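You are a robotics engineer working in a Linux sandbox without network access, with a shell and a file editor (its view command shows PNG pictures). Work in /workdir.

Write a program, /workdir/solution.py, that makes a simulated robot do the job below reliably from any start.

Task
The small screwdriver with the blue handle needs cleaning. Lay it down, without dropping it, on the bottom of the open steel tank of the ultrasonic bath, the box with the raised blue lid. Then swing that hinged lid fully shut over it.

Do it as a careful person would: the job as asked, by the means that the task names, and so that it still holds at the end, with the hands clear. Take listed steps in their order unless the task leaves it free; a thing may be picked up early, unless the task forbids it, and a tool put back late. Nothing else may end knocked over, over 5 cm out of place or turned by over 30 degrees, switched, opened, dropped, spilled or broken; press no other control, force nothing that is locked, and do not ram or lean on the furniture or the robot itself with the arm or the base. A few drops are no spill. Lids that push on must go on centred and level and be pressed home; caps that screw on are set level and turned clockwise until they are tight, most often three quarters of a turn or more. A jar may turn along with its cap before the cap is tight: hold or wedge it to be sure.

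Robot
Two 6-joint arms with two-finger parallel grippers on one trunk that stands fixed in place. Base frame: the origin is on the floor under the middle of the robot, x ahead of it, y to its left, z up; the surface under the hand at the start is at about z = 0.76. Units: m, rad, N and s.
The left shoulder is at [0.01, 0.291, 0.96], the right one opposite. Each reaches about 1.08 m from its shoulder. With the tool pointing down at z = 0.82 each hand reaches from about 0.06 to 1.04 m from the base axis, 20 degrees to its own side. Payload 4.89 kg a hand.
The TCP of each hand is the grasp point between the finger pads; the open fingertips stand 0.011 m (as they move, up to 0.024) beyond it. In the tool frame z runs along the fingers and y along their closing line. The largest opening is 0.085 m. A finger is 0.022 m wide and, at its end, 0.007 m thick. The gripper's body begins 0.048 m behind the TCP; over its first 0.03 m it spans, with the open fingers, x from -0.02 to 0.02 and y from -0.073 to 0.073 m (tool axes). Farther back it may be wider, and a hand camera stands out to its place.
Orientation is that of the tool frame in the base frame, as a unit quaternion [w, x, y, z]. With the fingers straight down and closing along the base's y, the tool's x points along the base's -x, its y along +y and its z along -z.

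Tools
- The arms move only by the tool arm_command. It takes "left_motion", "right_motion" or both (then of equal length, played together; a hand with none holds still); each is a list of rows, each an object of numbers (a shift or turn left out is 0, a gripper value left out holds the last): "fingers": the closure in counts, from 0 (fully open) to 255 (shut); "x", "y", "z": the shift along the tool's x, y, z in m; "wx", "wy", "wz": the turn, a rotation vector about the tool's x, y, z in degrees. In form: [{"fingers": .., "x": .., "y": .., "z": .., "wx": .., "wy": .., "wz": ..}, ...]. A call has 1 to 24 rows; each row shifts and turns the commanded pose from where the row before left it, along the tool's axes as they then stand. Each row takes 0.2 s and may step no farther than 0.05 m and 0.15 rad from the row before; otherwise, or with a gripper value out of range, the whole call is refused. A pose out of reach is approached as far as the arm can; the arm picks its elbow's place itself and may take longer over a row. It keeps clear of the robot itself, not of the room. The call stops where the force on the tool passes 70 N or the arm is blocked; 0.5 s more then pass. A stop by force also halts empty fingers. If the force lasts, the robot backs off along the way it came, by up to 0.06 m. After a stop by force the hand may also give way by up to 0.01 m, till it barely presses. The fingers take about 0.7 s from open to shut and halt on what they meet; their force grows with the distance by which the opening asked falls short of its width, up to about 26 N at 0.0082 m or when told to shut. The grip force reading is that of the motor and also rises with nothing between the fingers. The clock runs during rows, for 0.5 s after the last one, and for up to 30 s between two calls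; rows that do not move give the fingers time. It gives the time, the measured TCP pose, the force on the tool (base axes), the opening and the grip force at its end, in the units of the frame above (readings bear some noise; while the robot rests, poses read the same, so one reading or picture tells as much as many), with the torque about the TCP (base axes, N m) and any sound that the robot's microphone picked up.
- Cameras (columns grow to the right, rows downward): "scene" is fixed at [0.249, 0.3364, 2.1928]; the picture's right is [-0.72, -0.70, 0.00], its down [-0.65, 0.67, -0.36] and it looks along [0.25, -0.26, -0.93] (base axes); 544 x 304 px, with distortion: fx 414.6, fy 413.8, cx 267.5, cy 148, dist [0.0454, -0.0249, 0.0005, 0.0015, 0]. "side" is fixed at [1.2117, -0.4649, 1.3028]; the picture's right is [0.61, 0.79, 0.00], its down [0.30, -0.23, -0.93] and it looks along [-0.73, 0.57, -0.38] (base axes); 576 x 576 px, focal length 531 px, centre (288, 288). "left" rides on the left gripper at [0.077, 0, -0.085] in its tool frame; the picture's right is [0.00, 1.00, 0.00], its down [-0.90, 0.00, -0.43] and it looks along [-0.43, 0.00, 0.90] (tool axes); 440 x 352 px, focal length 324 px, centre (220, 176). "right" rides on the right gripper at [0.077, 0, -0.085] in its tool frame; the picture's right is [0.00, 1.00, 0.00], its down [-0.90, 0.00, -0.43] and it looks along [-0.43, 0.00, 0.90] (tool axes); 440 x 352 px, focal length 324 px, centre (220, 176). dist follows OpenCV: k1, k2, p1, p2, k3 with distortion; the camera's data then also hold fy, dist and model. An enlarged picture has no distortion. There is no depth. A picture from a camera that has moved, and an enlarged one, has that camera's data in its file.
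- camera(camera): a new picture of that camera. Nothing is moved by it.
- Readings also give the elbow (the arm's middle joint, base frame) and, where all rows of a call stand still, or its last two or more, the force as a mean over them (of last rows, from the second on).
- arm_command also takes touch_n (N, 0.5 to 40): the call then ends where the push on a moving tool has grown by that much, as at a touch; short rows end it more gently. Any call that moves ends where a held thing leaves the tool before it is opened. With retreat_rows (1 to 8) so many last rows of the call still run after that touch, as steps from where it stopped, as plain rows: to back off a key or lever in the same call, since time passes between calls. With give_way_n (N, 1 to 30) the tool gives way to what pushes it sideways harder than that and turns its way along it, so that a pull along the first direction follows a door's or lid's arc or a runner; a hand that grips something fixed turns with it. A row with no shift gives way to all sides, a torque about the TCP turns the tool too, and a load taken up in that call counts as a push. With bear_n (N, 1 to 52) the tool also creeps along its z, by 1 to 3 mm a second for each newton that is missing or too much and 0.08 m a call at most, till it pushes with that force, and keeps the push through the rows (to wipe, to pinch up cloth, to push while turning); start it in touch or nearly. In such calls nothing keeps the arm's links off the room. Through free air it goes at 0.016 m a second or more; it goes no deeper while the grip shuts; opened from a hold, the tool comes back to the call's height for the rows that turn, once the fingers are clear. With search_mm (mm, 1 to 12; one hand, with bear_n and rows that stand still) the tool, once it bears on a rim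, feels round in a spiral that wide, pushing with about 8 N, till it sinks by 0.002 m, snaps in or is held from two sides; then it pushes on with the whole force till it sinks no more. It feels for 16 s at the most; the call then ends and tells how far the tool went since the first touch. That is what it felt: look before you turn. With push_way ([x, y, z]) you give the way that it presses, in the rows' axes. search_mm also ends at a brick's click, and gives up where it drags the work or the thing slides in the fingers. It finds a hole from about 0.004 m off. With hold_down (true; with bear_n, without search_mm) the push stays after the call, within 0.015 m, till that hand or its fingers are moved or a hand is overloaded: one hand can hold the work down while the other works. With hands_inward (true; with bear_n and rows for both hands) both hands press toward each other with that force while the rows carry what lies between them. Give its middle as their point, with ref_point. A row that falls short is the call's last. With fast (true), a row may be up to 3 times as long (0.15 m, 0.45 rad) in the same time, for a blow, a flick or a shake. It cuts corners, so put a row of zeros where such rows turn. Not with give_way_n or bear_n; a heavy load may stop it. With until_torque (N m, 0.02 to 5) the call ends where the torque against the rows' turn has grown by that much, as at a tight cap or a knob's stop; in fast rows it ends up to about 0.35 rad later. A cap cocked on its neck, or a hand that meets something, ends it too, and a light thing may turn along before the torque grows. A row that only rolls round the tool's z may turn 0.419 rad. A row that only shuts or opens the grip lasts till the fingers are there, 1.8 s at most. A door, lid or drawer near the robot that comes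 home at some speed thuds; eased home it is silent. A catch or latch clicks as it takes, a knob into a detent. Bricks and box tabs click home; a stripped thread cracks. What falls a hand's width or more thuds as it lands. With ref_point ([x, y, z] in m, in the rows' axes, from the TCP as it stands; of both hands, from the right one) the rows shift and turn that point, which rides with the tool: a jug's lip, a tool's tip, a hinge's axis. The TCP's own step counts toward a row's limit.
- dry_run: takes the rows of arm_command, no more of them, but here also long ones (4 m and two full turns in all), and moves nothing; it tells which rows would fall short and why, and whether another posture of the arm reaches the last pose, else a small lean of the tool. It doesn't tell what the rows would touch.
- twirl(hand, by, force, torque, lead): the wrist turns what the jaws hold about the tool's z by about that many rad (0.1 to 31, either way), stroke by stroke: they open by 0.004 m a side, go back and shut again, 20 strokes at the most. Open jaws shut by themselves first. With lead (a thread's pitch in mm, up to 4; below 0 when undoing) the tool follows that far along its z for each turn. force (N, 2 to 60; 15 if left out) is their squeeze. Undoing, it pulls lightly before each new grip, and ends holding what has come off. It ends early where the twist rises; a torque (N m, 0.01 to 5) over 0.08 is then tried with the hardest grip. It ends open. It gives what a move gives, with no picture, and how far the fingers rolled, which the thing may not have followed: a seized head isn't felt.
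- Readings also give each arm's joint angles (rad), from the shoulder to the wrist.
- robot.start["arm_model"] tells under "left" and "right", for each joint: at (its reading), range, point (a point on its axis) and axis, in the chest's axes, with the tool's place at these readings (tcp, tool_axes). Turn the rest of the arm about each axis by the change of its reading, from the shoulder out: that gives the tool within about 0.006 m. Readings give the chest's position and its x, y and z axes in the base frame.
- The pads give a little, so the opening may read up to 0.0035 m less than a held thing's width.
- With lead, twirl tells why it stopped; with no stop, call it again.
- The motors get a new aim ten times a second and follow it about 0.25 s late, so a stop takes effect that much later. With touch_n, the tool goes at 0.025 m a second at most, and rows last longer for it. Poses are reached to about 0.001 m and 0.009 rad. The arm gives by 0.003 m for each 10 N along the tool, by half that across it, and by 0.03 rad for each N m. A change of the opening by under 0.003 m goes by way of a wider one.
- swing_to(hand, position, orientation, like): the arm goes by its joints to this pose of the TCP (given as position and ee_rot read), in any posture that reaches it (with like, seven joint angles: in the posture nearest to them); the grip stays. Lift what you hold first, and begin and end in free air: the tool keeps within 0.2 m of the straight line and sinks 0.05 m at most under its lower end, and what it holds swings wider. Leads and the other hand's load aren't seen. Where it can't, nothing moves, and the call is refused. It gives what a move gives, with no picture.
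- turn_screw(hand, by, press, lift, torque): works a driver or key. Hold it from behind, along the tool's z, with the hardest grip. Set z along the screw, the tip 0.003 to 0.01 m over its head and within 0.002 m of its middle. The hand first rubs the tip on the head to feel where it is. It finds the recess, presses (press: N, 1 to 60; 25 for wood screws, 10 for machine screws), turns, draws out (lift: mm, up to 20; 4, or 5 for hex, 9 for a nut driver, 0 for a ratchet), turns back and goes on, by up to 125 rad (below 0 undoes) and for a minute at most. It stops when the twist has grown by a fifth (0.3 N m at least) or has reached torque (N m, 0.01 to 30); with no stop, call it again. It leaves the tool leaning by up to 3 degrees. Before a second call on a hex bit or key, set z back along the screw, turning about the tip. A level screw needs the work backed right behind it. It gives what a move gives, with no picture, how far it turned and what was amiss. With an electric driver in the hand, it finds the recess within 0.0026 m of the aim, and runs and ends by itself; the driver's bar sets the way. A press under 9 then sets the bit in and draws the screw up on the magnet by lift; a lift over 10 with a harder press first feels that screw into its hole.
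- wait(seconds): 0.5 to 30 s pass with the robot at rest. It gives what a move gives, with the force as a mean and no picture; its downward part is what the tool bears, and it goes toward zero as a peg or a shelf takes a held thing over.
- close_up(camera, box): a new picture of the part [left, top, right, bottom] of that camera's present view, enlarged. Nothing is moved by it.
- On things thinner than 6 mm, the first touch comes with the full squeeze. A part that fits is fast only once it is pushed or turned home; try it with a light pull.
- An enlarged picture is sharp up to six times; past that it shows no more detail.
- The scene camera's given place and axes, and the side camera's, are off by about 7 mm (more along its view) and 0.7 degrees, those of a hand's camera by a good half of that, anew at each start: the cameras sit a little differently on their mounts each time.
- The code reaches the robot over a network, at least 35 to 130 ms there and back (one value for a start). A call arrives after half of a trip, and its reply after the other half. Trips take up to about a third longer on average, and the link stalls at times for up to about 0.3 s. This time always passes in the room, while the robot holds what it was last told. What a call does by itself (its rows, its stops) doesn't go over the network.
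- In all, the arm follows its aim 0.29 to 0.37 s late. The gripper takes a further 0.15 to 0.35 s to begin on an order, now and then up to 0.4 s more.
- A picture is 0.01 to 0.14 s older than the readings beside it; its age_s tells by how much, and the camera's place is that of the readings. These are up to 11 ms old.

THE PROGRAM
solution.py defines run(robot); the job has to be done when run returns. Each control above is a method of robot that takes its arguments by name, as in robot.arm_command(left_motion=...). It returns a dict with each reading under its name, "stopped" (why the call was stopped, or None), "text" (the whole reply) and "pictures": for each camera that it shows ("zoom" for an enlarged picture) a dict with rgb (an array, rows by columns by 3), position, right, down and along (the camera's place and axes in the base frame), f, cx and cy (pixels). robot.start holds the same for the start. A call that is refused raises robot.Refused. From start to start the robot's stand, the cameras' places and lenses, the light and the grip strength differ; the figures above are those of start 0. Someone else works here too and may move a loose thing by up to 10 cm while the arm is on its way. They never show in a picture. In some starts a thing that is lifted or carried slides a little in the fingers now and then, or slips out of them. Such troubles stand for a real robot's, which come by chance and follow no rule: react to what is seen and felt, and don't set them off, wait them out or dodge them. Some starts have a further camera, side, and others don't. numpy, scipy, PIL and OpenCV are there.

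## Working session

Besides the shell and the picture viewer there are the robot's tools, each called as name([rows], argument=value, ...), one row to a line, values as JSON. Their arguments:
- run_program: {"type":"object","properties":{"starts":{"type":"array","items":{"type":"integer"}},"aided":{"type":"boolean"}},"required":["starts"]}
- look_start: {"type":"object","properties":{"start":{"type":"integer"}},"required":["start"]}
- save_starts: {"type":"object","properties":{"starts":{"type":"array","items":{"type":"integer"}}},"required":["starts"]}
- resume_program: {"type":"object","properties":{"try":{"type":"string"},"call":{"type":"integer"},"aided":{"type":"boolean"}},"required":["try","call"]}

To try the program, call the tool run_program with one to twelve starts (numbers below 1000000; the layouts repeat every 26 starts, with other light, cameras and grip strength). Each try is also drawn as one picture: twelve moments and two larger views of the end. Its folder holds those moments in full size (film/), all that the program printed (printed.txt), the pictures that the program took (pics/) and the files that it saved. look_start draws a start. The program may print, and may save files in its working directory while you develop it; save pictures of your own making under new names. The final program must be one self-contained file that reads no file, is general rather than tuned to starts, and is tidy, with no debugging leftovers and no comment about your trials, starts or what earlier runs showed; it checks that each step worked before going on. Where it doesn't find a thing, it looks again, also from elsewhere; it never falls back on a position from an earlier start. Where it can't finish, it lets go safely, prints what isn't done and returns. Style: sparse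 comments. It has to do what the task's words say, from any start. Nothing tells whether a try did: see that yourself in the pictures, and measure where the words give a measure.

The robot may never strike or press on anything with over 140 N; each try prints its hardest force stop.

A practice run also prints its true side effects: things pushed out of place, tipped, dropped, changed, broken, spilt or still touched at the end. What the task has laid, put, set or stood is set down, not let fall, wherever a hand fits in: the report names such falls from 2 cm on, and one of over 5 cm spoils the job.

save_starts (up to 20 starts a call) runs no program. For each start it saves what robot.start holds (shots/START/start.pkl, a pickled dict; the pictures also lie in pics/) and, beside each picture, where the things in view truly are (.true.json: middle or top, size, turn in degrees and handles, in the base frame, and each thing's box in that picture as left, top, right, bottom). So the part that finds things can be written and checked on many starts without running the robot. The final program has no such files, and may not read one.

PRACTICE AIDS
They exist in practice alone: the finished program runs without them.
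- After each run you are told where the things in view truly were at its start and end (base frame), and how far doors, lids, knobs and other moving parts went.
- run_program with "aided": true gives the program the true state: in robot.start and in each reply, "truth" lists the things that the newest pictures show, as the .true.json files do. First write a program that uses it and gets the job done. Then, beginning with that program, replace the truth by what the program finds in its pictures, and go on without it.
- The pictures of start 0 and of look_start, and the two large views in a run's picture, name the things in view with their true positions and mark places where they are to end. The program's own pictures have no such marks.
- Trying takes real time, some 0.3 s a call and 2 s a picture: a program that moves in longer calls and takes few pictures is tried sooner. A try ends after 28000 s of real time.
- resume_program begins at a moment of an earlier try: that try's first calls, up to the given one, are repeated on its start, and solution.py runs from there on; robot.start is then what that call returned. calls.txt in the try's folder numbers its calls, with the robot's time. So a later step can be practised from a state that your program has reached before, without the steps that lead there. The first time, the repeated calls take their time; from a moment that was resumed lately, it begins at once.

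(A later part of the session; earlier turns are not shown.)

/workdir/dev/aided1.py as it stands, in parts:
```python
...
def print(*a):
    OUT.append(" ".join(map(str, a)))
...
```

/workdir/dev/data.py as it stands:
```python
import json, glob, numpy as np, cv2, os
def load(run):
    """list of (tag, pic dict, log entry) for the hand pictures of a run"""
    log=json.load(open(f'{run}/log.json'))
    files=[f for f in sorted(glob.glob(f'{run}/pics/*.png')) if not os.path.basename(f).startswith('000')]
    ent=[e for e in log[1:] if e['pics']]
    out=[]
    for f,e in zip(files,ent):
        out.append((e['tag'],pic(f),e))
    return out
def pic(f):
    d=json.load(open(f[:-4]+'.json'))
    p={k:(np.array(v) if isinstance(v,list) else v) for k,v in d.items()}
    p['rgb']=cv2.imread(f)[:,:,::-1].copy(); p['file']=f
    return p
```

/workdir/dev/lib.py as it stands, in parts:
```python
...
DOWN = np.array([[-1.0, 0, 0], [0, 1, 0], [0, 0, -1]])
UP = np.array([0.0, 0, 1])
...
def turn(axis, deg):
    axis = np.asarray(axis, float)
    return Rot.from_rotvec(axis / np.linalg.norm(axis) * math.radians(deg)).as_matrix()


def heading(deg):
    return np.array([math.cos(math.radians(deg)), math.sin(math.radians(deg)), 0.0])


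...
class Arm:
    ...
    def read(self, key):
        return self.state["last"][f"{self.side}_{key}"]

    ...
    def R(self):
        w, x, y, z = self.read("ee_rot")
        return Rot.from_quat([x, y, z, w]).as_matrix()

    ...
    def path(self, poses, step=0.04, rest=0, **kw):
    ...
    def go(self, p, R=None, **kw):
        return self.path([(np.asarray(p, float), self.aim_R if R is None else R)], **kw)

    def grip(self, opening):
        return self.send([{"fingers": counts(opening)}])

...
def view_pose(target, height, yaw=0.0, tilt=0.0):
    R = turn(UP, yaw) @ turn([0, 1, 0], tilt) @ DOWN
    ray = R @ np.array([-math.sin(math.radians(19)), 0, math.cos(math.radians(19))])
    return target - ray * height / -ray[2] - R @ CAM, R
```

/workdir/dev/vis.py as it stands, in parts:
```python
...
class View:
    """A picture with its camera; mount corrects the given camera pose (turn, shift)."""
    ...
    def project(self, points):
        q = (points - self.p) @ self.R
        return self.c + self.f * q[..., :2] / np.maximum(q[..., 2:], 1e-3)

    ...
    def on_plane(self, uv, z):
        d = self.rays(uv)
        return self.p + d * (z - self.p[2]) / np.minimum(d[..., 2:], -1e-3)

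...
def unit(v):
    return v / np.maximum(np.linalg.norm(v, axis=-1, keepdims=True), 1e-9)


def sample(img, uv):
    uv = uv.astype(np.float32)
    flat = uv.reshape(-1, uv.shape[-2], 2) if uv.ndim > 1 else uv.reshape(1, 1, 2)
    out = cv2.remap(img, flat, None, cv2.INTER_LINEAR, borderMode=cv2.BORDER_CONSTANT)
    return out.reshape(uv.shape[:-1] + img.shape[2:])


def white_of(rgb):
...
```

View /workdir/dev/a.png

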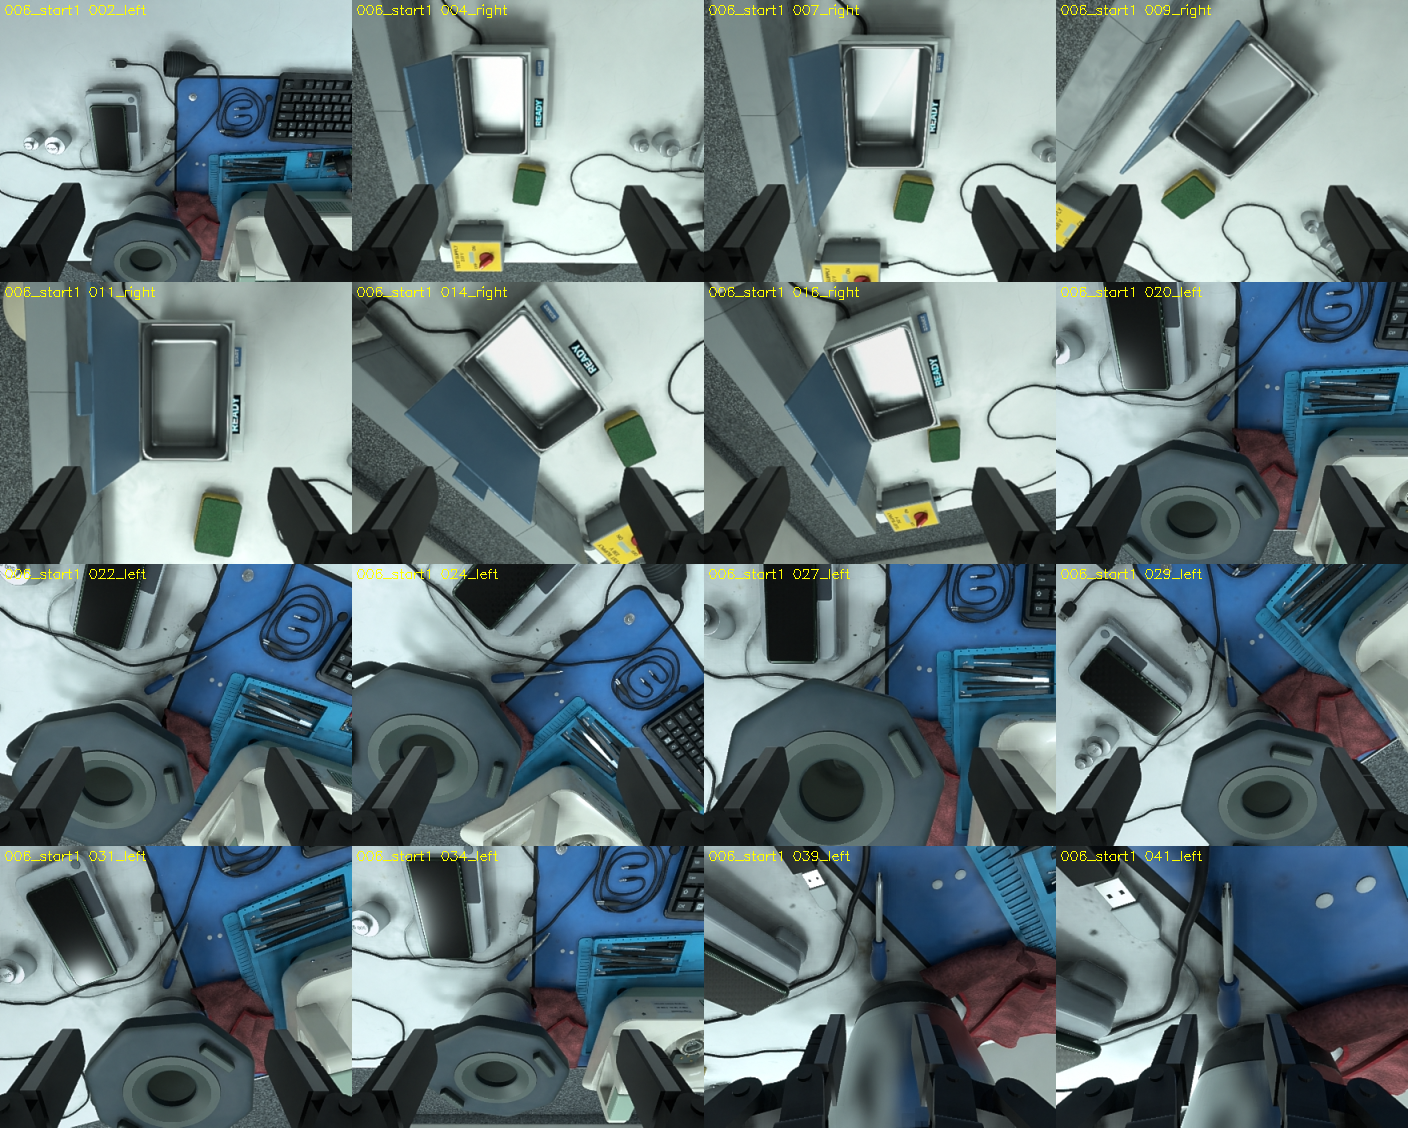

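View /workdir/start0/pics/000_scene.png

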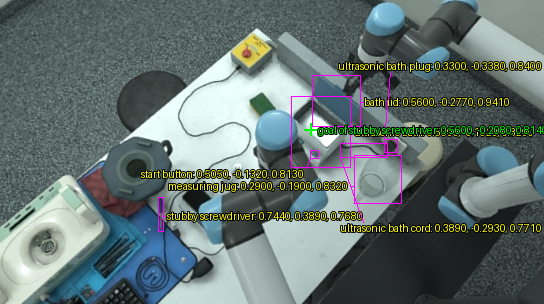

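```bash
cd /workdir; python - <<'E'
import json,glob,pickle
seen={}
for s in range(26):
    for f in glob.glob(f'shots/{s}/pics/*.true.json'):
        for t in json.load(open(f)) if isinstance(json.load(open(f)),list) else json.load(open(f))['things']:
            if s==0: seen[t['name']]=t
for k,t in seen.items(): print(k, t.get('centre',t.get('top')), t.get('size'), t.get('foot_top_z'))
d=pickle.load(open('shots/1/start.pkl','rb')); print(d.keys()); print(d['text'][:900]); print(d['arm_model']['right'])
E
cat > dev/aided2.py <<'E'

import json
OUT = []
def note(*a):
    OUT.append(" ".join(map(str, a)))
def run(robot):
    T = {}
    log = []
    def hook(r, tag=""):
        for t in r.get("truth", []):
            T[t["name"]] = t
        if r.get("stopped") and "as was asked" not in r["stopped"]:
            note("STOP", r["stopped"], r["t"])
        for l in r["text"].split("\n"):
            if "heard" in l: note(l, r.get("t"))
        s = T["stubby screwdriver"]
        log.append(dict(tag=tag, t=st["last"]["t"], sd=s, bath=T.get("bath tank"), lid=T.get("bath lid"), pics={k: v["position"].tolist() for k, v in r["pictures"].items()},
                        L=[st["last"]["left_position"], st["last"]["left_ee_rot"], st["last"]["left_opening"]], R=[st["last"]["right_position"], st["last"]["right_ee_rot"], st["last"]["right_opening"]], stopped=r.get("stopped")))
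    st = {"last": robot.start, "hook": hook}
    L = Arm(robot, "left", st); R = Arm(robot, "right", st)
    hook(robot.start)
    try:
        job(robot, L, R, T, st, hook)
    finally:
        json.dump(log, open("log.json", "w")); open("out.txt", "w").write("\n".join(OUT) + "\n"); OUT.clear()

def job(robot, L, R, T, st, hook):
    def snap(arm, tag):
        hook(robot.camera(camera=arm.side), tag)
    def sd():
        s = T["stubby screwdriver"]
        return np.array(s["centre"]), s["yaw"]
    def inhand(arm):
        c, yaw = sd()
        return (arm.R.T @ (c - arm.p)).round(4), T["stubby screwdriver"]["tilt"], arm.read("opening")
    L.go([0.5, 0.3, 1.2], DOWN, rest=1); snap(L, "surveyL")
    R.go([0.5, -0.25, 1.2], DOWN, rest=1); snap(R, "surveyR")
    b = np.array(T["bath tank"]["top"]); dy = b[1] + 0.208
    for target in ([0.75, 0.39, 0.79], [0.5, 0.05, 0.79], [1.3, 0.0, 0.8]):
        d = R.R.T @ (np.array(target) - R.p)
        r = robot.dry_run(right_motion=[dict(x=d[0], y=d[1], z=d[2], wz=60), dict(z=-0.1)])
        note({k: v for k, v in r.items() if k != "truth"})
    def views(tag):
        c, yaw = sd()
        L.grip(0.085)
        L.go([0.5, 0.3, 1.2], DOWN, rest=1); snap(L, "far" + tag)
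        for a, tilt in ((0, -5), (35, -5), (-35, -5), (-15, -20), (0, 10)):
            L.go(*view_pose(c, 0.40, a, tilt), rest=1); snap(L, "near" + tag)
            if (a, tilt) == (-15, -20):
                hook(robot.close_up(camera="left", box=[130, 65, 350, 241]), "zoom" + tag)
    def pick(arm, lean, g, flip=0, opening=0.034):
        c, yaw = sd()
        d = heading(yaw)
        Rm = turn(UP, yaw - 180 + flip) @ turn([0, 1, 0], -lean) @ DOWN
        low = c + d * (g - 0.058); low[2] = c[2] - 0.0055
        p = low + UP * 0.011 * math.sin(math.radians(lean)) * 0.7 - Rm[:, 2] * 0.0242
        arm.go(p - Rm[:, 2] * 0.27, Rm)
        arm.grip(opening)
        arm.go(p - Rm[:, 2] * 0.12, Rm, rest=1, touch_n=5); snap(arm, "pre")
        arm.go(p - Rm[:, 2] * 0.04, Rm, rest=1, touch_n=5); snap(arm, "pre2")
        r = arm.go(p + Rm[:, 2] * 0.004, step=0.003, touch_n=3)
        note(arm.side, "touch", ((arm.p - p) * 1000).round(1), bool(r["stopped"]))
        arm.go(arm.p + UP * 0.0015)
        arm.grip(0); snap(arm, "gripped")
        note(" grip", inhand(arm), arm.read("grip_force"), arm.read("ft_force"))
        z = arm.p[2]
        arm.go(arm.aim_p + UP * 0.012, step=0.006)
        arm.go(arm.aim_p - Rm[:, 2] * 0.07, step=0.015); snap(arm, "lifted")
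        note(" lift", inhand(arm))
        return z
    def lay(x, y, yaw):
        Rm = turn(UP, yaw - 180) @ turn([0, 1, 0], -30) @ DOWN
        p = np.array([x, y, 0.784]) + heading(yaw) * (-0.024 + 0.012)
        L.go(p - Rm[:, 2] * 0.10, Rm, step=0.02)
        L.go(p + Rm[:, 2] * 0.01, Rm, step=0.004, touch_n=2)
        L.grip(0.03)
        L.go(L.aim_p - Rm[:, 2] * 0.25, step=0.03); snap(L, "laid")
        note("laid", T["stubby screwdriver"]["centre"], T["stubby screwdriver"]["yaw"], T["stubby screwdriver"]["tilt"])
    views("0")
    sets = {0: [(0.70, 0.45, 175), (0.62, 0.445, 185), (0.70, 0.35, 150)], 1: [(0.735, 0.445, 165), (0.66, 0.44, 142), (0.64, 0.27, 170)], 2: [(0.68, 0.455, 195), (0.74, 0.30, 215), (0.66, 0.37, 180)]}
    for i, (x, y, yaw) in enumerate(sets[round(-dy / 0.05)]):
        pick(L, 30, 0.034)
        if L.read("opening") < 0.008:
            note("missed"); return
        lay(x, y + dy, yaw)
        views(str(i + 1))
    pick(L, 30, 0.034)
    L.go([0.58, L.p[1], 0.90])
    lay(0.48, b[1] + 0.26, 90)
    L.go([0.45, 0.42, 1.15], DOWN)
    c, yaw = sd()
    for a, tilt in ((0, -5), (35, -5), (60, 10)):
        R.go(*view_pose(c, 0.40, a, tilt), rest=1); snap(R, "sdR")
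    c, yaw = sd()
    z = pick(R, 0, 0.067, 180, 0.03)
    Rm = turn(UP, -35) @ DOWN
    P = b + [0.01, 0.002, 0]
    R.go([R.p[0], R.p[1], 0.93], step=0.025)
    R.go([P[0], P[1] + 0.18, 0.93], Rm, step=0.025, rest=1); snap(R, "carried")
    R.go([P[0], P[1] + 0.01, 0.93], Rm, step=0.025, rest=1); snap(R, "over")
    note(" over", inhand(R))
    R.go([P[0], P[1] + 0.003, 0.885], Rm, step=0.01, touch_n=3)
    R.go([P[0], P[1], 0.865], Rm, step=0.01, touch_n=3); snap(R, "inside")
    R.go([P[0], P[1], 0.83], Rm, step=0.002, touch_n=2)
    snap(R, "down")
    note(" in tank", (R.p - b).round(4), "vs", round(z - 0.76, 4), T["stubby screwdriver"]["foot_top_z"], inhand(R), R.read("ft_force"), R.read("moment"))
    R.grip(0.010)
    note(" released", T["stubby screwdriver"]["centre"], R.read("ft_force"), R.read("opening"), (R.p - b).round(4))
    R.go([P[0], P[1] + 0.001, 0.875], step=0.005)
    R.go([P[0], P[1] + 0.012, 0.95], step=0.02); snap(R, "placed")
    R.go([P[0], P[1] + 0.015, 1.06], DOWN); R.grip(0.085)
    for a, tilt in ((0, 15), (-25, 10), (0, 25)):
        R.go(*view_pose(b, 0.33, a, tilt), rest=1); snap(R, "check")
    note("end", T["stubby screwdriver"]["centre"], T["bath tank"]["top"], b)
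E
cat dev/lib.py dev/aided2.py > solution.py
```

```text
stubby screwdriver [0.744, 0.389, 0.768] [0.116, 0.018, 0.016] [0.76, 0.776]
bath tank [0.56, -0.208, 0.814] [0.156, 0.096] None
bath lid [0.56, -0.277, 0.941] None None
ultrasonic bath plug [0.33, -0.338, 0.84] [0.036, 0.04, 0.043] [0.82, 0.86]
start button [0.505, -0.132, 0.813] None None
ultrasonic bath [0.56, -0.192, 0.82] [0.18, 0.153, 0.12] [0.76, 0.88]
measuring jug [0.29, -0.19, 0.832] [0.173, 0.12, 0.145] [0.76, 0.905]
ultrasonic bath cord [0.389, -0.293, 0.771] None None
dict_keys(['stopped', 'text', 't', 'left_position', 'left_ee_rot', 'left_ft_force', 'left_moment', 'left_opening', 'left_grip_force', 'left_joint angles', 'left_elbow', 'right_position', 'right_ee_rot', 'right_ft_force', 'right_moment', 'right_opening', 'right_grip_force', 'right_joint angles', 'right_elbow', 'chest position', 'chest axes', 'pictures', 'arm_model'])
t: 0.0
left_position: [0.3816, 0.0705, 1.2298]
left_ee_rot: [0.0, 0.0, 1.0, 0.0]
left_ft_force: [-0.3, -0.6, 0.8]
left_moment: [0.02, -0.01, 0.0]
left_opening: 0.085
left_grip_force: 0.2
left_joint angles: [0.541, -0.063, 0.0, 1.408, 1.346, 1.571, 0.541]
left_elbow: [0.0331, 0.4284, 1.3841]
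right_position: [0.4502, -0.3341, 1.2108]
right_ee_rot: [0.0, 0.0, 1.0, 0.0]
right_ft_force: [0.3, -0.1, -0.5]
right_moment: [0.06, -0.01, 0.01]
right_opening: 0.0851
right_grip_force: 0.1
right_joint angles: [-0.126, -0.255, 0.0, 1.616, 1.361, 1.571, -0.126]
right_elbow: [-0.0455, -0.3976, 1.3712]
chest position: [0.0001, 0.0002, 0.96]
chest axes: [[1.0, 0.0, 0.0], [0.0, 1.0, 0.0], [0.0, 0.0, 1.0]]
{'at': [-0.12549, -0.25499, 0.0, 1.616, 1.36136, 1.57045, -0.12514], 'range': [[-2.96706, 2.96706], [-1.65806, 1.95477], [0.0, 0.0], [0.03491, 2.86234], [-1.15192, 4.76475], [-2.96706, 2.96706], [-3.05433, 3.05433]], 'point': [[0.06, -0.42, 0.0], [0.0773, -0.2831, 0.0], [0.0773, -0.2831, 0.0], [-0.0455, -0.3996, 0.4113], [0.3349, -0.4476, 0.4929], [0.3508, -0.3216, 0.4929], [0.4501, -0.3341, 0.3929]], 'axis': [[0.0, 0.0, 1.0], [0.1252, 0.9921, 0.0], [0.0, 0.0, 0.0], [0.1252, 0.9921, 0.0], [-0.1252, -0.9921, 0.0], [-0.9921, 0.1252, -0.0004], [0.0004, 0.0003, -1.0]], 'slides': [False, False, False, False, False, False, False], 'tcp': [0.4501, -0.3341, 0.2509], 'tool_axes': [[-1.0, 0.0004, -0.0004], [0.0004, 1.0, 0.0003], [0.0004, 0.0003, -1.0]]}
```

run_program(starts=[0,1,2], aided=true)

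```text
start 0: the program ran to its end; ended at 279 s after 182 calls; force stops 0; side effects: none; picture: runs/008_start0/film.png
truly, at the start (base frame, m): stubby screwdriver middle [0.744, 0.389, 0.768], turned 142.0 degrees; bath tank top [0.56, -0.208, 0.814], turned -180.0 degrees; bath lid middle [0.56, -0.277, 0.941], turned to 100.0 degrees (shut 0.0, open 100.0); ultrasonic bath plug middle [0.33, -0.338, 0.84], turned -180.0 degrees; start button middle [0.505, -0.132, 0.813], slid to -0.0 (shut 0.0, open 0.002); ultrasonic bath middle [0.56, -0.192, 0.82], turned -180.0 degrees; measuring jug middle [0.29, -0.19, 0.832], turned 90.0 degrees; ultrasonic bath cord middle [0.389, -0.293, 0.771]
truly, at the end (base frame, m): stubby screwdriver middle [0.684, 0.347, 0.768], turned 153.0 degrees; bath tank top [0.56, -0.208, 0.814], turned -180.0 degrees; bath lid middle [0.56, -0.277, 0.941], turned to 100.0 degrees (shut 0.0, open 100.0); ultrasonic bath middle [0.56, -0.192, 0.82], turned -180.0 degrees; start button middle [0.505, -0.132, 0.813], slid to -0.0 (shut 0.0, open 0.002); sponge middle [0.78, -0.15, 0.776]; ultrasonic bath cord middle [0.389, -0.293, 0.771]; test lead socket middle [0.506, 0.418, 0.78], turned -30.0 degrees; ultrasonic bath plug middle [0.33, -0.338, 0.84], turned -180.0 degrees; charging button middle [0.571, 0.309, 0.794], slid to -0.0 (shut 0.0, open 0.002); test weight middle [0.67, 0.09, 0.781], turned -90.0 degrees; measuring jug middle [0.29, -0.19, 0.832], turned 90.0 degrees; isolator switch middle [0.97, -0.255, 0.829], turned to -45.0 degrees (shut -45.0, open 45.0); usb extension lead middle [0.554, 0.368, 0.763]; usb plug middle [0.507, 0.286, 0.764], turned -91.0 degrees; blister scrap middle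 [0.615, 0.42, 0.764], turned 90.0 degrees
truly, parts that move: bath lid turns from 0 (shut) to 100 (open) degrees: 100 at the start, 100 to 100 on the way, 100 at the end; start button slides from 0 (shut) to 2 (open) mm: -0 at the start, -0 to -0 on the way, -0 at the end; charging button slides from 0 (shut) to 2 (open) mm: -0 at the start, -0 to -0 on the way, -0 at the end; esc key slides from 0 (shut) to 3 (open) mm: -0 at the start, -0 to -0 on the way, -0 at the end; ordinal key slides from 0 (shut) to 3 (open) mm: -0 at the start, -0 to -0 on the way, -0 at the end; tab key slides from 0 (shut) to 3 (open) mm: -0 at the start, -0 to -0 on the way, -0 at the end; caps key slides from 0 (shut) to 3 (open) mm: -0 at the start, -0 to -0 on the way, -0 at the end; shift key slides from 0 (shut) to 3 (open) mm: -0 at the start, -0 to -0 on the way, -0 at the end

start 1: the program ran to its end; ended at 264 s after 178 calls; force stops 0; side effects: none; picture: runs/008_start1/film.png
truly, at the start (base frame, m): stubby screwdriver middle [0.744, 0.289, 0.768], turned 142.0 degrees; bath tank top [0.56, -0.308, 0.814], turned -180.0 degrees; bath lid middle [0.56, -0.377, 0.941], turned to 100.0 degrees (shut 0.0, open 100.0); ultrasonic bath plug middle [0.33, -0.438, 0.84], turned -180.0 degrees; start button middle [0.505, -0.232, 0.813], slid to -0.0 (shut 0.0, open 0.002); measuring jug middle [0.29, -0.29, 0.832], turned 90.0 degrees; ultrasonic bath middle [0.56, -0.292, 0.82], turned -180.0 degrees; ultrasonic bath cord middle [0.389, -0.393, 0.771]
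truly, at the end (base frame, m): stubby screwdriver middle [0.569, -0.269, 0.822], turned 1.0 degrees; bath tank top [0.56, -0.308, 0.814], turned 180.0 degrees; bath lid middle [0.56, -0.377, 0.941], turned to 100.0 degrees (shut 0.0, open 100.0); ultrasonic bath middle [0.56, -0.291, 0.82], turned 180.0 degrees; start button middle [0.505, -0.232, 0.813], slid to -0.0 (shut 0.0, open 0.002); sponge middle [0.78, -0.25, 0.776]; ultrasonic bath cord middle [0.389, -0.393, 0.771]; ultrasonic bath plug middle [0.33, -0.438, 0.84], turned -180.0 degrees; test lead socket middle [0.506, 0.318, 0.78], turned -30.0 degrees; esc key middle [0.543, 0.522, 0.778], slid to -0.0 (shut 0.0, open 0.003); test weight middle [0.67, -0.01, 0.781], turned -90.0 degrees; measuring jug middle [0.29, -0.29, 0.832], turned 90.0 degrees; isolator switch middle [0.97, -0.355, 0.829], turned to -45.0 degrees (shut -45.0, open 45.0); ordinal key middle [0.569, 0.521, 0.778], slid to -0.0 (shut 0.0, open 0.003); function one key middle [0.543, 0.561, 0.778], slid to -0.0 (shut 0.0, open 0.003); one key middle [0.569, 0.541, 0.778], slid to -0.0 (shut 0.0, open 0.003)
truly, parts that move: bath lid turns from 0 (shut) to 100 (open) degrees: 100 at the start, 100 to 100 on the way, 100 at the end; start button slides from 0 (shut) to 2 (open) mm: -0 at the start, -0 to -0 on the way, -0 at the end; charging button slides from 0 (shut) to 2 (open) mm: -0 at the start, -0 to -0 on the way, -0 at the end; esc key slides from 0 (shut) to 3 (open) mm: -0 at the start, -0 to -0 on the way, -0 at the end; ordinal key slides from 0 (shut) to 3 (open) mm: -0 at the start, -0 to -0 on the way, -0 at the end; tab key slides from 0 (shut) to 3 (open) mm: -0 at the start, -0 to -0 on the way, -0 at the end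; shift key slides from 0 (shut) to 3 (open) mm: -0 at the start, -0 to -0 on the way, -0 at the end; caps key slides from 0 (shut) to 3 (open) mm: -0 at the start, -0 to -0 on the way, -0 at the end

start 2: the program ran to its end; ended at 279 s after 180 calls; force stops 0; side effects: none; picture: runs/008_start2/film.png
truly, at the start (base frame, m): stubby screwdriver middle [0.744, 0.339, 0.768], turned 142.0 degrees; bath tank top [0.56, -0.258, 0.814], turned -180.0 degrees; bath lid middle [0.56, -0.327, 0.941], turned to 100.0 degrees (shut 0.0, open 100.0); ultrasonic bath middle [0.56, -0.242, 0.82], turned -180.0 degrees; start button middle [0.505, -0.182, 0.813], slid to -0.0 (shut 0.0, open 0.002); charging button middle [0.571, 0.262, 0.794], slid to -0.0 (shut 0.0, open 0.002); test weight middle [0.67, 0.095, 0.787], turned -90.0 degrees; phone middle [0.655, 0.215, 0.797], turned 90.0 degrees
truly, at the end (base frame, m): stubby screwdriver middle [0.563, -0.248, 0.822], turned -36.0 degrees; bath tank top [0.56, -0.258, 0.814], turned -180.0 degrees; bath lid middle [0.56, -0.327, 0.941], turned to 100.0 degrees (shut 0.0, open 100.0); ultrasonic bath middle [0.56, -0.241, 0.82], turned -180.0 degrees; start button middle [0.505, -0.182, 0.813], slid to -0.0 (shut 0.0, open 0.002); sponge middle [0.78, -0.2, 0.776]; ultrasonic bath cord middle [0.389, -0.343, 0.771]; ultrasonic bath plug middle [0.33, -0.388, 0.84], turned -180.0 degrees; test lead socket middle [0.482, 0.34, 0.78], turned -53.0 degrees; test weight middle [0.67, 0.04, 0.781], turned -90.0 degrees; measuring jug middle [0.29, -0.24, 0.832], turned 90.0 degrees; isolator switch middle [0.97, -0.305, 0.829], turned to -45.0 degrees (shut -45.0, open 45.0); charging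 button middle [0.571, 0.262, 0.794], slid to -0.0 (shut 0.0, open 0.002); esc key middle [0.543, 0.572, 0.778], slid to -0.0 (shut 0.0, open 0.003); usb extension lead middle [0.554, 0.318, 0.763]; ordinal key middle [0.569, 0.571, 0.778], slid to -0.0 (shut 0.0, open 0.003)
truly, parts that move: bath lid turns from 0 (shut) to 100 (open) degrees: 100 at the start, 100 to 100 on the way, 100 at the end; start button slides from 0 (shut) to 2 (open) mm: -0 at the start, -0 to -0 on the way, -0 at the end; charging button slides from 0 (shut) to 2 (open) mm: -0 at the start, -0 to -0 on the way, -0 at the end; esc key slides from 0 (shut) to 3 (open) mm: -0 at the start, -0 to -0 on the way, -0 at the end; ordinal key slides from 0 (shut) to 3 (open) mm: -0 at the start, -0 to -0 on the way, -0 at the end; tab key slides from 0 (shut) to 3 (open) mm: -0 at the start, -0 to -0 on the way, -0 at the end; shift key slides from 0 (shut) to 3 (open) mm: -0 at the start, -0 to -0 on the way, -0 at the end; ctrl key slides from 0 (shut) to 3 (open) mm: -0 at the start, -0 to -0 on the way, -0 at the end
```

```bash
cd /workdir; cat runs/008_start0/out.txt | cut -c1-700; echo; tail -n +4 runs/008_start1/out.txt; echo; tail -n +4 runs/008_start2/out.txt
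```

```text
{'stopped': None, 'text': 'right hand would fall short: row 1, 2 (row 1: joint 3 at its end (1 is at the shoulder); short by 0.187 m and 0.244 rad; no clear posture reaches the last pose from here)', 'right hand would fall short': 'row 1, 2 (row 1: joint 3 at its end (1 is at the shoulder); short by 0.187 m and 0.244 rad; no clear posture reaches the last pose from here)', 'pictures': {}}
{'stopped': None, 'text': 'every row is in reach', 'every row is in reach': '', 'pictures': {}}
{'stopped': None, 'text': 'right hand would fall short: row 1, 2 (row 1: joint 3 at its end (1 is at the shoulder); short by 0.48 m and 0.541 rad; no clear posture reaches the last pose from here)', 'right hand would fall short': 'row 1, 2 (row 1: joint 3 at its end (1 is at the shoulder); short by 0.48 m and 0.541 rad; no clear posture reaches the last pose from here)', 'pictures': {}}
left touch [-0.3 -0.1  1. ] True
 grip (array([ 0.0196, -0.0009,  0.0134]), 0, 0.0146) 25.9 [-0.5, -1.6, 1.6]
 lift (array([ 0.0199, -0.0009,  0.0133]), 0, 0.0146)
laid [0.696, 0.449, 0.77] 174.0 8
left touch [ 1.   0.3 -1.8] True
 grip (array([ 0.021 , -0.0004,  0.0107]), 7, 0.0168) 26.0 [0.1, 0.2, 1.0]
 lift (array([ 0.0205, -0.0004,  0.0105]), 7, 0.0168)
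laid [0.613, 0.444, 0.771] -177.0 8
left touch [-0.8 -0.3 -0.2] True
 grip (array([0.0204, 0.001 , 0.0143]), 9, 0.0155) 26.1 [-0.6, 0.5, 0.8]
 lift (array([0.0206, 0.0006, 0.0139]), 10, 0.0148)
laid [0.684, 0.347, 0.768] 153.0 60
left touch [-12.7   6.8  16.9] True
 grip (array([ 0.0163, -0.0002,  0.0338]), 60, 0.0) 20.8 [-0.1, 0.8, 0.1]
 lift (array([ 0.0222, -0.0005,  0.1148]), 60, 0.0)
laid [0.684, 0.347, 0.768] 153.0 60
right touch [-37.7 -51.2 121.4] False
 grip (array([-0.0234, -0.0532,  0.1439]), 60, 0.0) 20.5 [-0.6, 0.4, 0.2]
 lift (array([-0.0135, -0.059 ,  0.1519]), 60, 0.0)
 over (array([0.2175, 0.51  , 0.1632]), 60, 0.0)
 in tank [0.0112 0.0023 0.0239] vs 0.1479 [0.756, 0.779] (array([0.2239, 0.5179, 0.0688]), 60, 0.0) [-0.2, 0.1, 0.6] [-0.03, 0.01, -0.05]
 released [0.684, 0.347, 0.768] [-0.1, 0.5, 0.8] 0.0099 [0.0112 0.0023 0.0243]
end [0.684, 0.347, 0.768] [0.56, -0.208, 0.814] [ 0.56  -0.208  0.814]

left touch [0.8 1.3 1. ] True
 grip (array([ 0.0205, -0.0003,  0.0125]), 1, 0.0147) 34.9 [-0.4, -0.3, 0.0]
 lift (array([0.0208, 0.0004, 0.0126]), 0, 0.0147)
laid [0.678, 0.354, 0.77] -166.0 3
left touch [ 0.5  2.  -1.7] True
 grip (array([ 0.0218, -0.0007,  0.0123]), 2, 0.0153) 34.8 [0.3, -0.7, 3.3]
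 lift (array([0.0209, 0.0003, 0.0113]), 2, 0.0153)
laid [0.782, 0.145, 0.768] -117.0 60
left touch [-1.   1.8  0.6] True
 grip (array([0.0222, 0.0001, 0.0114]), 60, 0.0152) 34.9 [0.0, 0.3, -0.5]
 lift (array([ 0.0225, -0.0004,  0.0109]), 60, 0.0152)
laid [0.654, 0.265, 0.768] 168.0 0
left touch [1.8 0.5 3.2] True
 grip (array([ 0.0229, -0.0006,  0.0138]), 0, 0.0144) 34.7 [-0.5, -0.3, -0.3]
 lift (array([ 0.0229, -0.0005,  0.0146]), 1, 0.0144)
laid [0.481, -0.043, 0.768] 91.0 0
right touch [ 0.7  1.6 -3.2] True
 grip (array([ 0.0109, -0.0003,  0.0175]), 0, 0.005) 31.6 [0.0, -0.2, 1.1]
 lift (array([ 0.0112, -0.0001,  0.0174]), 1, 0.005)
 over (array([0.0112, 0.0005, 0.0175]), 1, 0.005)
 in tank [0.0095 0.0061 0.0823] vs 0.0256 [0.863, 0.896] (array([ 0.0112, -0.0007,  0.0163]), 34, 0.0048) [0.7, -0.8, 0.0] [-0.01, 0.02, 0.04]
 released [0.569, -0.269, 0.822] [0.0, 0.0, 0.4] 0.0101 [0.0106 0.0068 0.0823]
end [0.569, -0.269, 0.822] [0.56, -0.308, 0.814] [ 0.56  -0.308  0.814]

left touch [1.  0.3 1. ] True
 grip (array([ 0.0208, -0.0003,  0.0125]), 0, 0.0149) 38.0 [-0.2, 0.7, -0.3]
 lift (array([ 0.0209, -0.0001,  0.013 ]), 0, 0.0149)
laid [0.731, 0.395, 0.77] 165.0 0
left touch [ 0.5 -0.7 -1.9] True
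 grip (array([ 0.0204, -0.0005,  0.011 ]), 1, 0.0155) 38.7 [-1.1, 1.2, 3.5]
 lift (array([0.0199, 0.0002, 0.0113]), 1, 0.0155)
laid [0.65, 0.388, 0.77] 138.0 60
left touch [-1.6  0.6 -1.7] True
 grip (array([ 0.0187, -0.001 ,  0.0115]), 57, 0.0155) 38.6 [-0.7, -0.8, 1.5]
 lift (array([ 0.0173, -0.0009,  0.01  ]), 55, 0.0154)
laid [0.615, 0.223, 0.809] 170.0 60
left touch [ 1.7 -0.5 -1.6] True
 grip (array([ 0.0199, -0.0002,  0.0112]), 60, 0.0153) 38.8 [0.1, -0.2, 2.1]
 lift (array([0.0189, 0.0003, 0.0112]), 61, 0.0153)
laid [0.478, 0.001, 0.768] 90.0 60
right touch [-0.6  1.1 -2.9] False
 grip (array([0.0093, 0.0006, 0.0167]), 60, 0.0052) 35.0 [-0.1, 0.5, -0.6]
 lift (array([ 0.0088, -0.0001,  0.0164]), 60, 0.0052)
 over (array([0.0087, 0.0001, 0.0163]), 60, 0.0052)
 in tank [0.009  0.0028 0.0242] vs 0.0248 [0.807, 0.837] (array([0.0087, 0.0003, 0.0162]), 33, 0.0043) [0.3, 0.0, -0.2] [0.01, -0.04, 0.01]
 released [0.563, -0.248, 0.822] [-0.3, -0.6, 0.3] 0.01 [0.0089 0.0028 0.0244]
end [0.563, -0.248, 0.822] [0.56, -0.258, 0.814] [ 0.56  -0.258  0.814]
```

```bash
cd /workdir; cat > dev/t_show.py <<'E'
import sys; sys.path.insert(0,'dev')
from data import *; from vis import *
ims=[]
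for run in ['runs/008_start0','runs/008_start1','runs/008_start2']:
    D=load(run)
    for k in '123':
        sel=[x for x in D if x[0]=='near'+k][3:4]+[x for x in D if x[0]=='zoom'+k]
        for tag,p,e in sel:
            v=View(p); u=v.project(np.array(e['sd']['centre'])); h=int(v.f/323.9*55)
            im=cv2.getRectSubPix(p['rgb'],(2*h,2*h),tuple(map(float,u)))
            ims.append(cv2.resize(im[:,:,::-1],(240,240),interpolation=cv2.INTER_CUBIC))
cv2.imwrite('dev/a.png',np.vstack([np.hstack(ims[i:i+6]) for i in range(0,18,6)]))
E
python dev/t_show.py
```

```text
(no output)
```

View /workdir/dev/a.png

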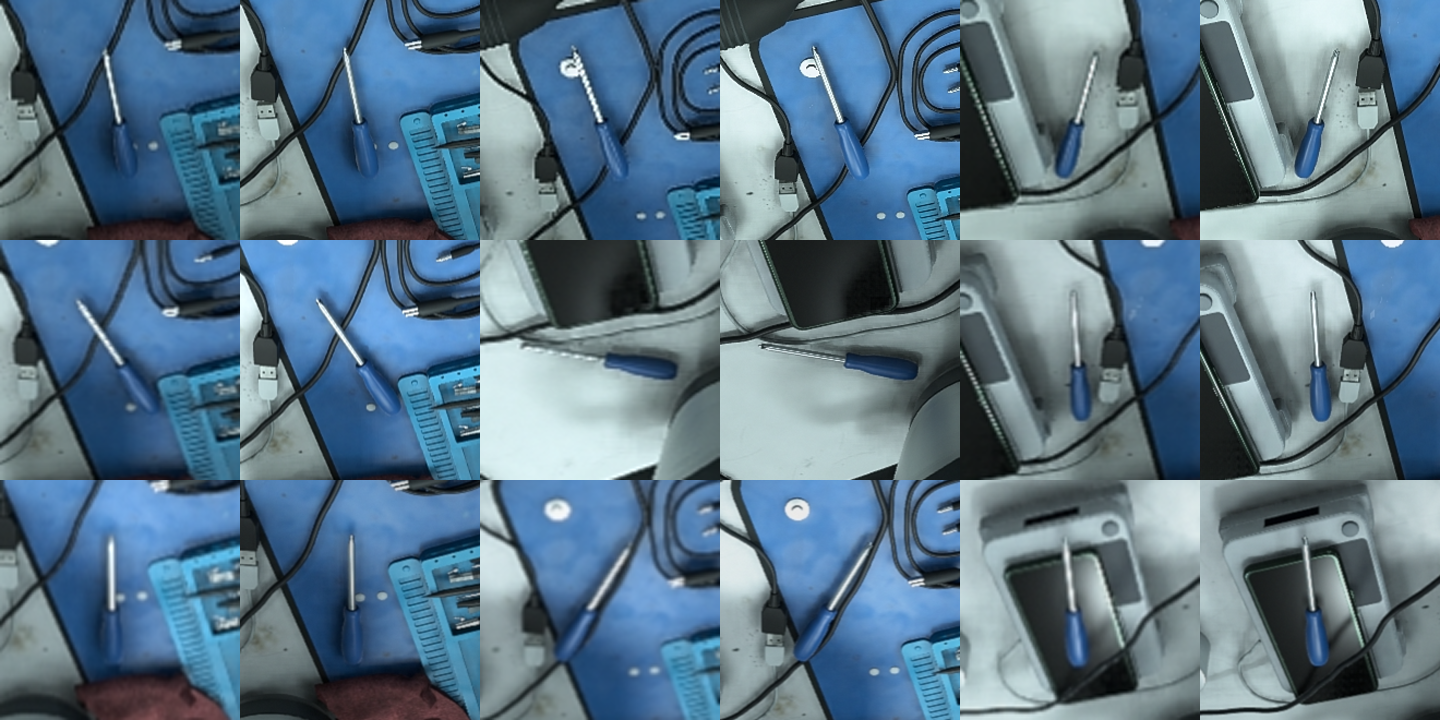

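```bash
cd /workdir
cat > dev/sd.py <<'E'
from vis import *

LENGTH, HANDLE = 0.116, 0.0535
PROFILE = ((0.0, 0.002, 0.006, 0.018, 0.032, 0.045, 0.051), (0.003, 0.005, 0.0072, 0.0083, 0.0076, 0.006, 0.0062))


def ramp(x, lo, hi):
    return np.clip((x - lo) / (hi - lo), 0, 1)


def cues_of(view):
    """Per pixel: how well it matches the handle's blue, log brightness and two colour contrasts."""
    r, g, b = np.moveaxis(cv2.GaussianBlur(view.rgb.astype(np.float32) / view.white, (0, 0), 0.5), -1, 0)
    total = r + g + b + 0.02
    blue = ramp((b - r) / total, 0.11, 0.21) * ramp((b - g) / total, 0.075, 0.135) * ramp(total, 0.15, 0.3)
    r, g, b = np.log(r + 0.06), np.log(g + 0.06), np.log(b + 0.06)
    return np.dstack([blue, (r + g + b) / 3, b - r, 3 * g - 1.5 * (r + b)]).astype(np.float32)


def likeness(view, butt, axis, parts=False):
    """How much a view looks like the screwdriver at each given pose, from 0 to 1."""
    across = unit(np.cross(axis, butt + axis * HANDLE - view.p))

    def at(g, side=0.0):
        g, side = np.broadcast_arrays(np.atleast_1d(g), side)
        return sample(view.cues, view.project(butt[:, None] + axis[:, None] * g[:, None] + across[:, None] * side[:, None]))

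    def step(a, b, half):
        d = np.linalg.norm((a - b)[..., 1:], axis=-1)
        return d / (d + half)

    g = np.linspace(0.006, 0.049, 8)
    r = np.interp(g, *PROFILE)
    body = np.mean([at(g, k * r)[..., 0] for k in (-0.5, 0, 0.5)], (0, 2))
    sides = [np.mean([step(at(g, s * (r - w)), at(g, s * (r + w)), 0.25) for w in (0.001, 0.0025)], (0, 2)) for s in (-1, 1)]
    w = np.array([0.001, 0.002, 0.004])
    end = step(at(w), at(-w), 0.25).mean(1)
    collar = step(at(HANDLE - w), at(HANDLE + w), 0.25).mean(1)
    g = np.linspace(0.058, 0.106, 9)
    shaft = at(g)
    steel = ((1 - 0.8 * shaft[..., 0]) * ramp(shaft[..., 1], -1.7, -1.1) * ramp(np.abs(shaft[..., 3]), 0.7, 0.3) * ramp(shaft[..., 2], 0.9, 0.5)).mean(1)
    line = np.minimum(*(step(shaft, at(g, s * 0.005), 0.25) for s in (-1, 1))).mean(1)
    score = body * np.sqrt(steel) * (np.minimum(*sides) + 0.5 * (sides[0] + sides[1]) + 0.5 * (end + collar) + line) / 4
    if parts:
        return np.array([score, body, steel, *sides, end, collar, line]).T
    return score


def guesses(view, z, count=8):
    """The best separate matches in one view, taken to lie level at height z."""
    blue = (view.cues[..., 0] > 0.5).astype(np.uint8)
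    border = (blue > cv2.erode(blue, np.ones((5, 5), np.uint8))) & (view.free > 0)
    necks = view.on_plane(np.argwhere(border)[:, ::-1], z)
    necks = necks[np.linalg.norm(necks - view.p, axis=1) < 0.9]
    necks = necks[np.unique((necks / 0.0025).round(), axis=0, return_index=True)[1]]
    if not len(necks):
        return []
    butts, axes = [], []
    for a in np.radians(np.arange(0, 360, 4)):
        axis = np.array([math.cos(a), math.sin(a), 0])
        probe = sample(view.cues[..., 0].copy(), view.project(necks[:, None] + axis * np.array([-0.042, -0.028, -0.012, 0.01, 0.022, 0.034, 0.046])[:, None]))
        keep = (probe[:, :3].mean(1) > 0.55) & (probe[:, 3:].mean(1) < 0.5)
        butts.append(necks[keep] - axis * (HANDLE - 0.001))
        axes.append(np.tile(axis, (keep.sum(), 1)))
    butts, axes = np.vstack(butts), np.vstack(axes)
    if not len(butts):
        return []
    score = np.concatenate([likeness(view, butts[i:i + 8000], axes[i:i + 8000]) for i in range(0, len(butts), 8000)])
    best = []
    while len(best) < count and score.max() > 0.1:
        i = score.argmax()
        best.append((score[i], butts[i], axes[i]))
        score[np.linalg.norm(butts + axes * 0.04 - butts[i] - axes[i] * 0.04, axis=1) < 0.02] = 0
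    return best
E
cat > dev/t_sd.py <<'E'
import sys,time; sys.path.insert(0,'dev')
from data import *; from sd import *
np.set_printoptions(precision=2,suppress=True,linewidth=200)
runs=[f'runs/008_start{s}' for s in range(3)]+['runs/005_start0']+[f'runs/006_start{s}' for s in range(1,9)]
for run in runs:
    D=load(run); W={s:white_of([p for tag,p,e in D if tag=='survey'+s[0].upper()][0]['rgb']) for s in ('left','right')}
    out=[]; t0=time.time(); worst=(0,)
    for tag,p,e in D:
        if not (tag[:3] in ('far','nea','sdL','sdR','che') or tag=='surveyL'): continue
        side='left' if 'left' in p['file'] else 'right'
        v=View(p,None,e[side[0].upper()][2],W[side]); v.cues=cues_of(v)
        c=np.array(e['sd']['centre']); a=math.radians(e['sd']['yaw']); ax=np.array([math.cos(a),math.sin(a),0])
        G=guesses(v,0.768 if tag!='check' else 0.822)
        tr=0; fa=0
        for s,b,d in G:
            if np.linalg.norm(v.project(b+d*.05)-v.project(c-ax*.008))<14 and d@ax>.9: tr=max(tr,s)
            else:
                fa=max(fa,s)
                if s>worst[0]: worst=(s,tag,(b+d*.05).round(3),likeness(v,b[None],d[None],True)[0])
        out.append(f"{tag[0]}{tag[-1]}:{tr*100:.0f}/{fa*100:.0f}")
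    print(run[5:],' '.join(out),'%.1fs'%((time.time()-t0)/len(out))); print('     ',worst[1:])
E
python dev/t_sd.py
```

```text
008_start0 sL:56/51 f0:63/51 n0:67/52 n0:72/55 n0:70/56 n0:65/50 n0:67/53 f1:51/48 n1:60/44 n1:53/44 n1:59/47 n1:56/47 n1:57/44 f2:61/47 n2:56/45 n2:64/47 n2:60/43 n2:55/49 n2:63/46 f3:65/56 n3:70/57 n3:62/57 n3:72/56 n3:66/53 n3:65/53 sR:59/52 sR:59/56 sR:60/54 ck:0/0 ck:0/0 ck:0/0 2.0s
      ('near3', array([0.73, 0.32, 0.77]), array([0.57, 0.99, 1.  , 0.69, 0.67, 0.75, 0.59, 0.29], dtype=float32))
008_start1 sL:55/46 f0:62/46 n0:64/55 n0:64/54 n0:69/54 n0:56/47 n0:67/48 f1:56/46 n1:61/44 n1:58/46 n1:63/46 n1:60/47 n1:64/45 f2:50/45 n2:61/53 n2:66/56 n2:54/39 n2:59/46 n2:64/52 f3:61/49 n3:69/59 n3:64/56 n3:64/53 n3:62/54 n3:66/54 sR:54/44 sR:58/49 sR:62/49 ck:63/55 ck:54/53 ck:57/55 1.5s
      ('near3', array([0.71, 0.25, 0.77]), array([0.59, 0.98, 1.  , 0.69, 0.67, 0.78, 0.71, 0.3 ], dtype=float32))
008_start2 sL:44/43 f0:53/45 n0:66/52 n0:64/54 n0:66/55 n0:59/44 n0:63/51 f1:47/44 n1:53/45 n1:50/46 n1:60/44 n1:55/45 n1:55/46 f2:64/58 n2:66/58 n2:66/58 n2:69/58 n2:56/50 n2:70/57 f3:61/49 n3:62/53 n3:68/42 n3:66/52 n3:40/45 n3:68/46 sR:52/45 sR:56/50 sR:61/52 ck:65/56 ck:62/55 ck:63/55 1.5s
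      ('near2', array([0.69, 0.34, 0.77]), array([0.58, 1.  , 1.  , 0.59, 0.62, 0.58, 0.73, 0.49], dtype=float32))
005_start0 sL:56/51 sL:72/57 sL:72/51 sL:71/44 sL:0/44 sL:68/56 sL:68/55 sL:64/53 sR:59/44 sR:59/47 sR:57/49 ck:60/51 1.2s
      ('sdL', array([0.78, 0.35, 0.77]), array([0.57, 1.  , 0.91, 0.66, 0.69, 0.74, 0.8 , 0.3 ], dtype=float32))
006_start1 sL:55/46 sL:63/55 sL:67/56 sL:64/50 sL:0/48 sL:58/52 sL:69/56 sL:58/50 sR:58/46 sR:58/44 sR:58/47 ck:68/47 1.3s
      ('sdL', array([0.79, 0.25, 0.77]), array([0.56, 1.  , 0.87, 0.65, 0.67, 0.79, 0.8 , 0.32], dtype=float32))
006_start2 sL:44/43 sL:67/56 sL:63/55 sL:64/48 sL:0/45 sL:67/56 sL:67/55 sL:64/51 sR:63/50 sR:63/53 sR:62/51 ck:63/53 1.2s
      ('sdL', array([0.79, 0.3 , 0.77]), array([0.56, 1.  , 0.98, 0.66, 0.64, 0.7 , 0.75, 0.26], dtype=float32))
006_start3 sL:53/44 sL:58/53 sL:65/52 sL:68/46 sL:0/43 sL:61/52 sL:67/52 sL:64/48 sR:56/41 sR:59/44 sR:58/39 ck:56/51 1.2s
      ('sdL', array([0.78, 0.35, 0.77]), array([0.53, 0.99, 0.93, 0.62, 0.64, 0.73, 0.75, 0.22], dtype=float32))
006_start4 sL:65/48 sL:67/54 sL:71/55 sL:68/51 sL:0/46 sL:66/53 sL:68/54 sL:69/52 sR:63/49 sR:62/49 sR:62/53 ck:65/48 1.5s
      ('sdL', array([0.79, 0.25, 0.77]), array([0.55, 1.  , 0.85, 0.67, 0.65, 0.75, 0.81, 0.29], dtype=float32))
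006_start5 sL:50/49 sL:65/56 sL:59/52 sL:62/49 sL:0/47 sL:60/52 sL:61/57 sL:64/53 sR:67/54 sR:63/49 sR:63/52 ck:68/51 1.2s
      ('sdL', array([0.79, 0.3 , 0.77]), array([0.57, 0.98, 1.  , 0.68, 0.66, 0.73, 0.78, 0.26], dtype=float32))
006_start6 sL:65/50 sL:64/56 sL:64/55 sL:67/48 sL:0/46 sL:69/55 sL:70/56 sL:66/54 sR:63/48 sR:60/48 sR:60/50 ck:67/53 1.5s
      ('sdL', array([0.79, 0.36, 0.77]), array([0.56, 1.  , 0.99, 0.65, 0.74, 0.66, 0.8 , 0.2 ], dtype=float32))
006_start7 sL:63/51 sL:65/53 sL:68/51 sL:69/52 sL:0/46 sL:63/56 sL:66/55 sL:65/48 sR:64/45 sR:62/50 sR:62/49 ck:67/51 1.4s
      ('sdL', array([0.79, 0.25, 0.77]), array([0.56, 1.  , 0.98, 0.65, 0.75, 0.75, 0.5 , 0.29], dtype=float32))
006_start8 sL:65/49 sL:63/56 sL:64/52 sL:60/46 sL:0/43 sL:68/55 sL:62/57 sL:61/55 sR:59/43 sR:59/48 sR:57/49 ck:63/52 1.5s
      ('sdL', array([0.79, 0.31, 0.77]), array([0.57, 1.  , 0.98, 0.66, 0.73, 0.73, 0.76, 0.2 ], dtype=float32))
```

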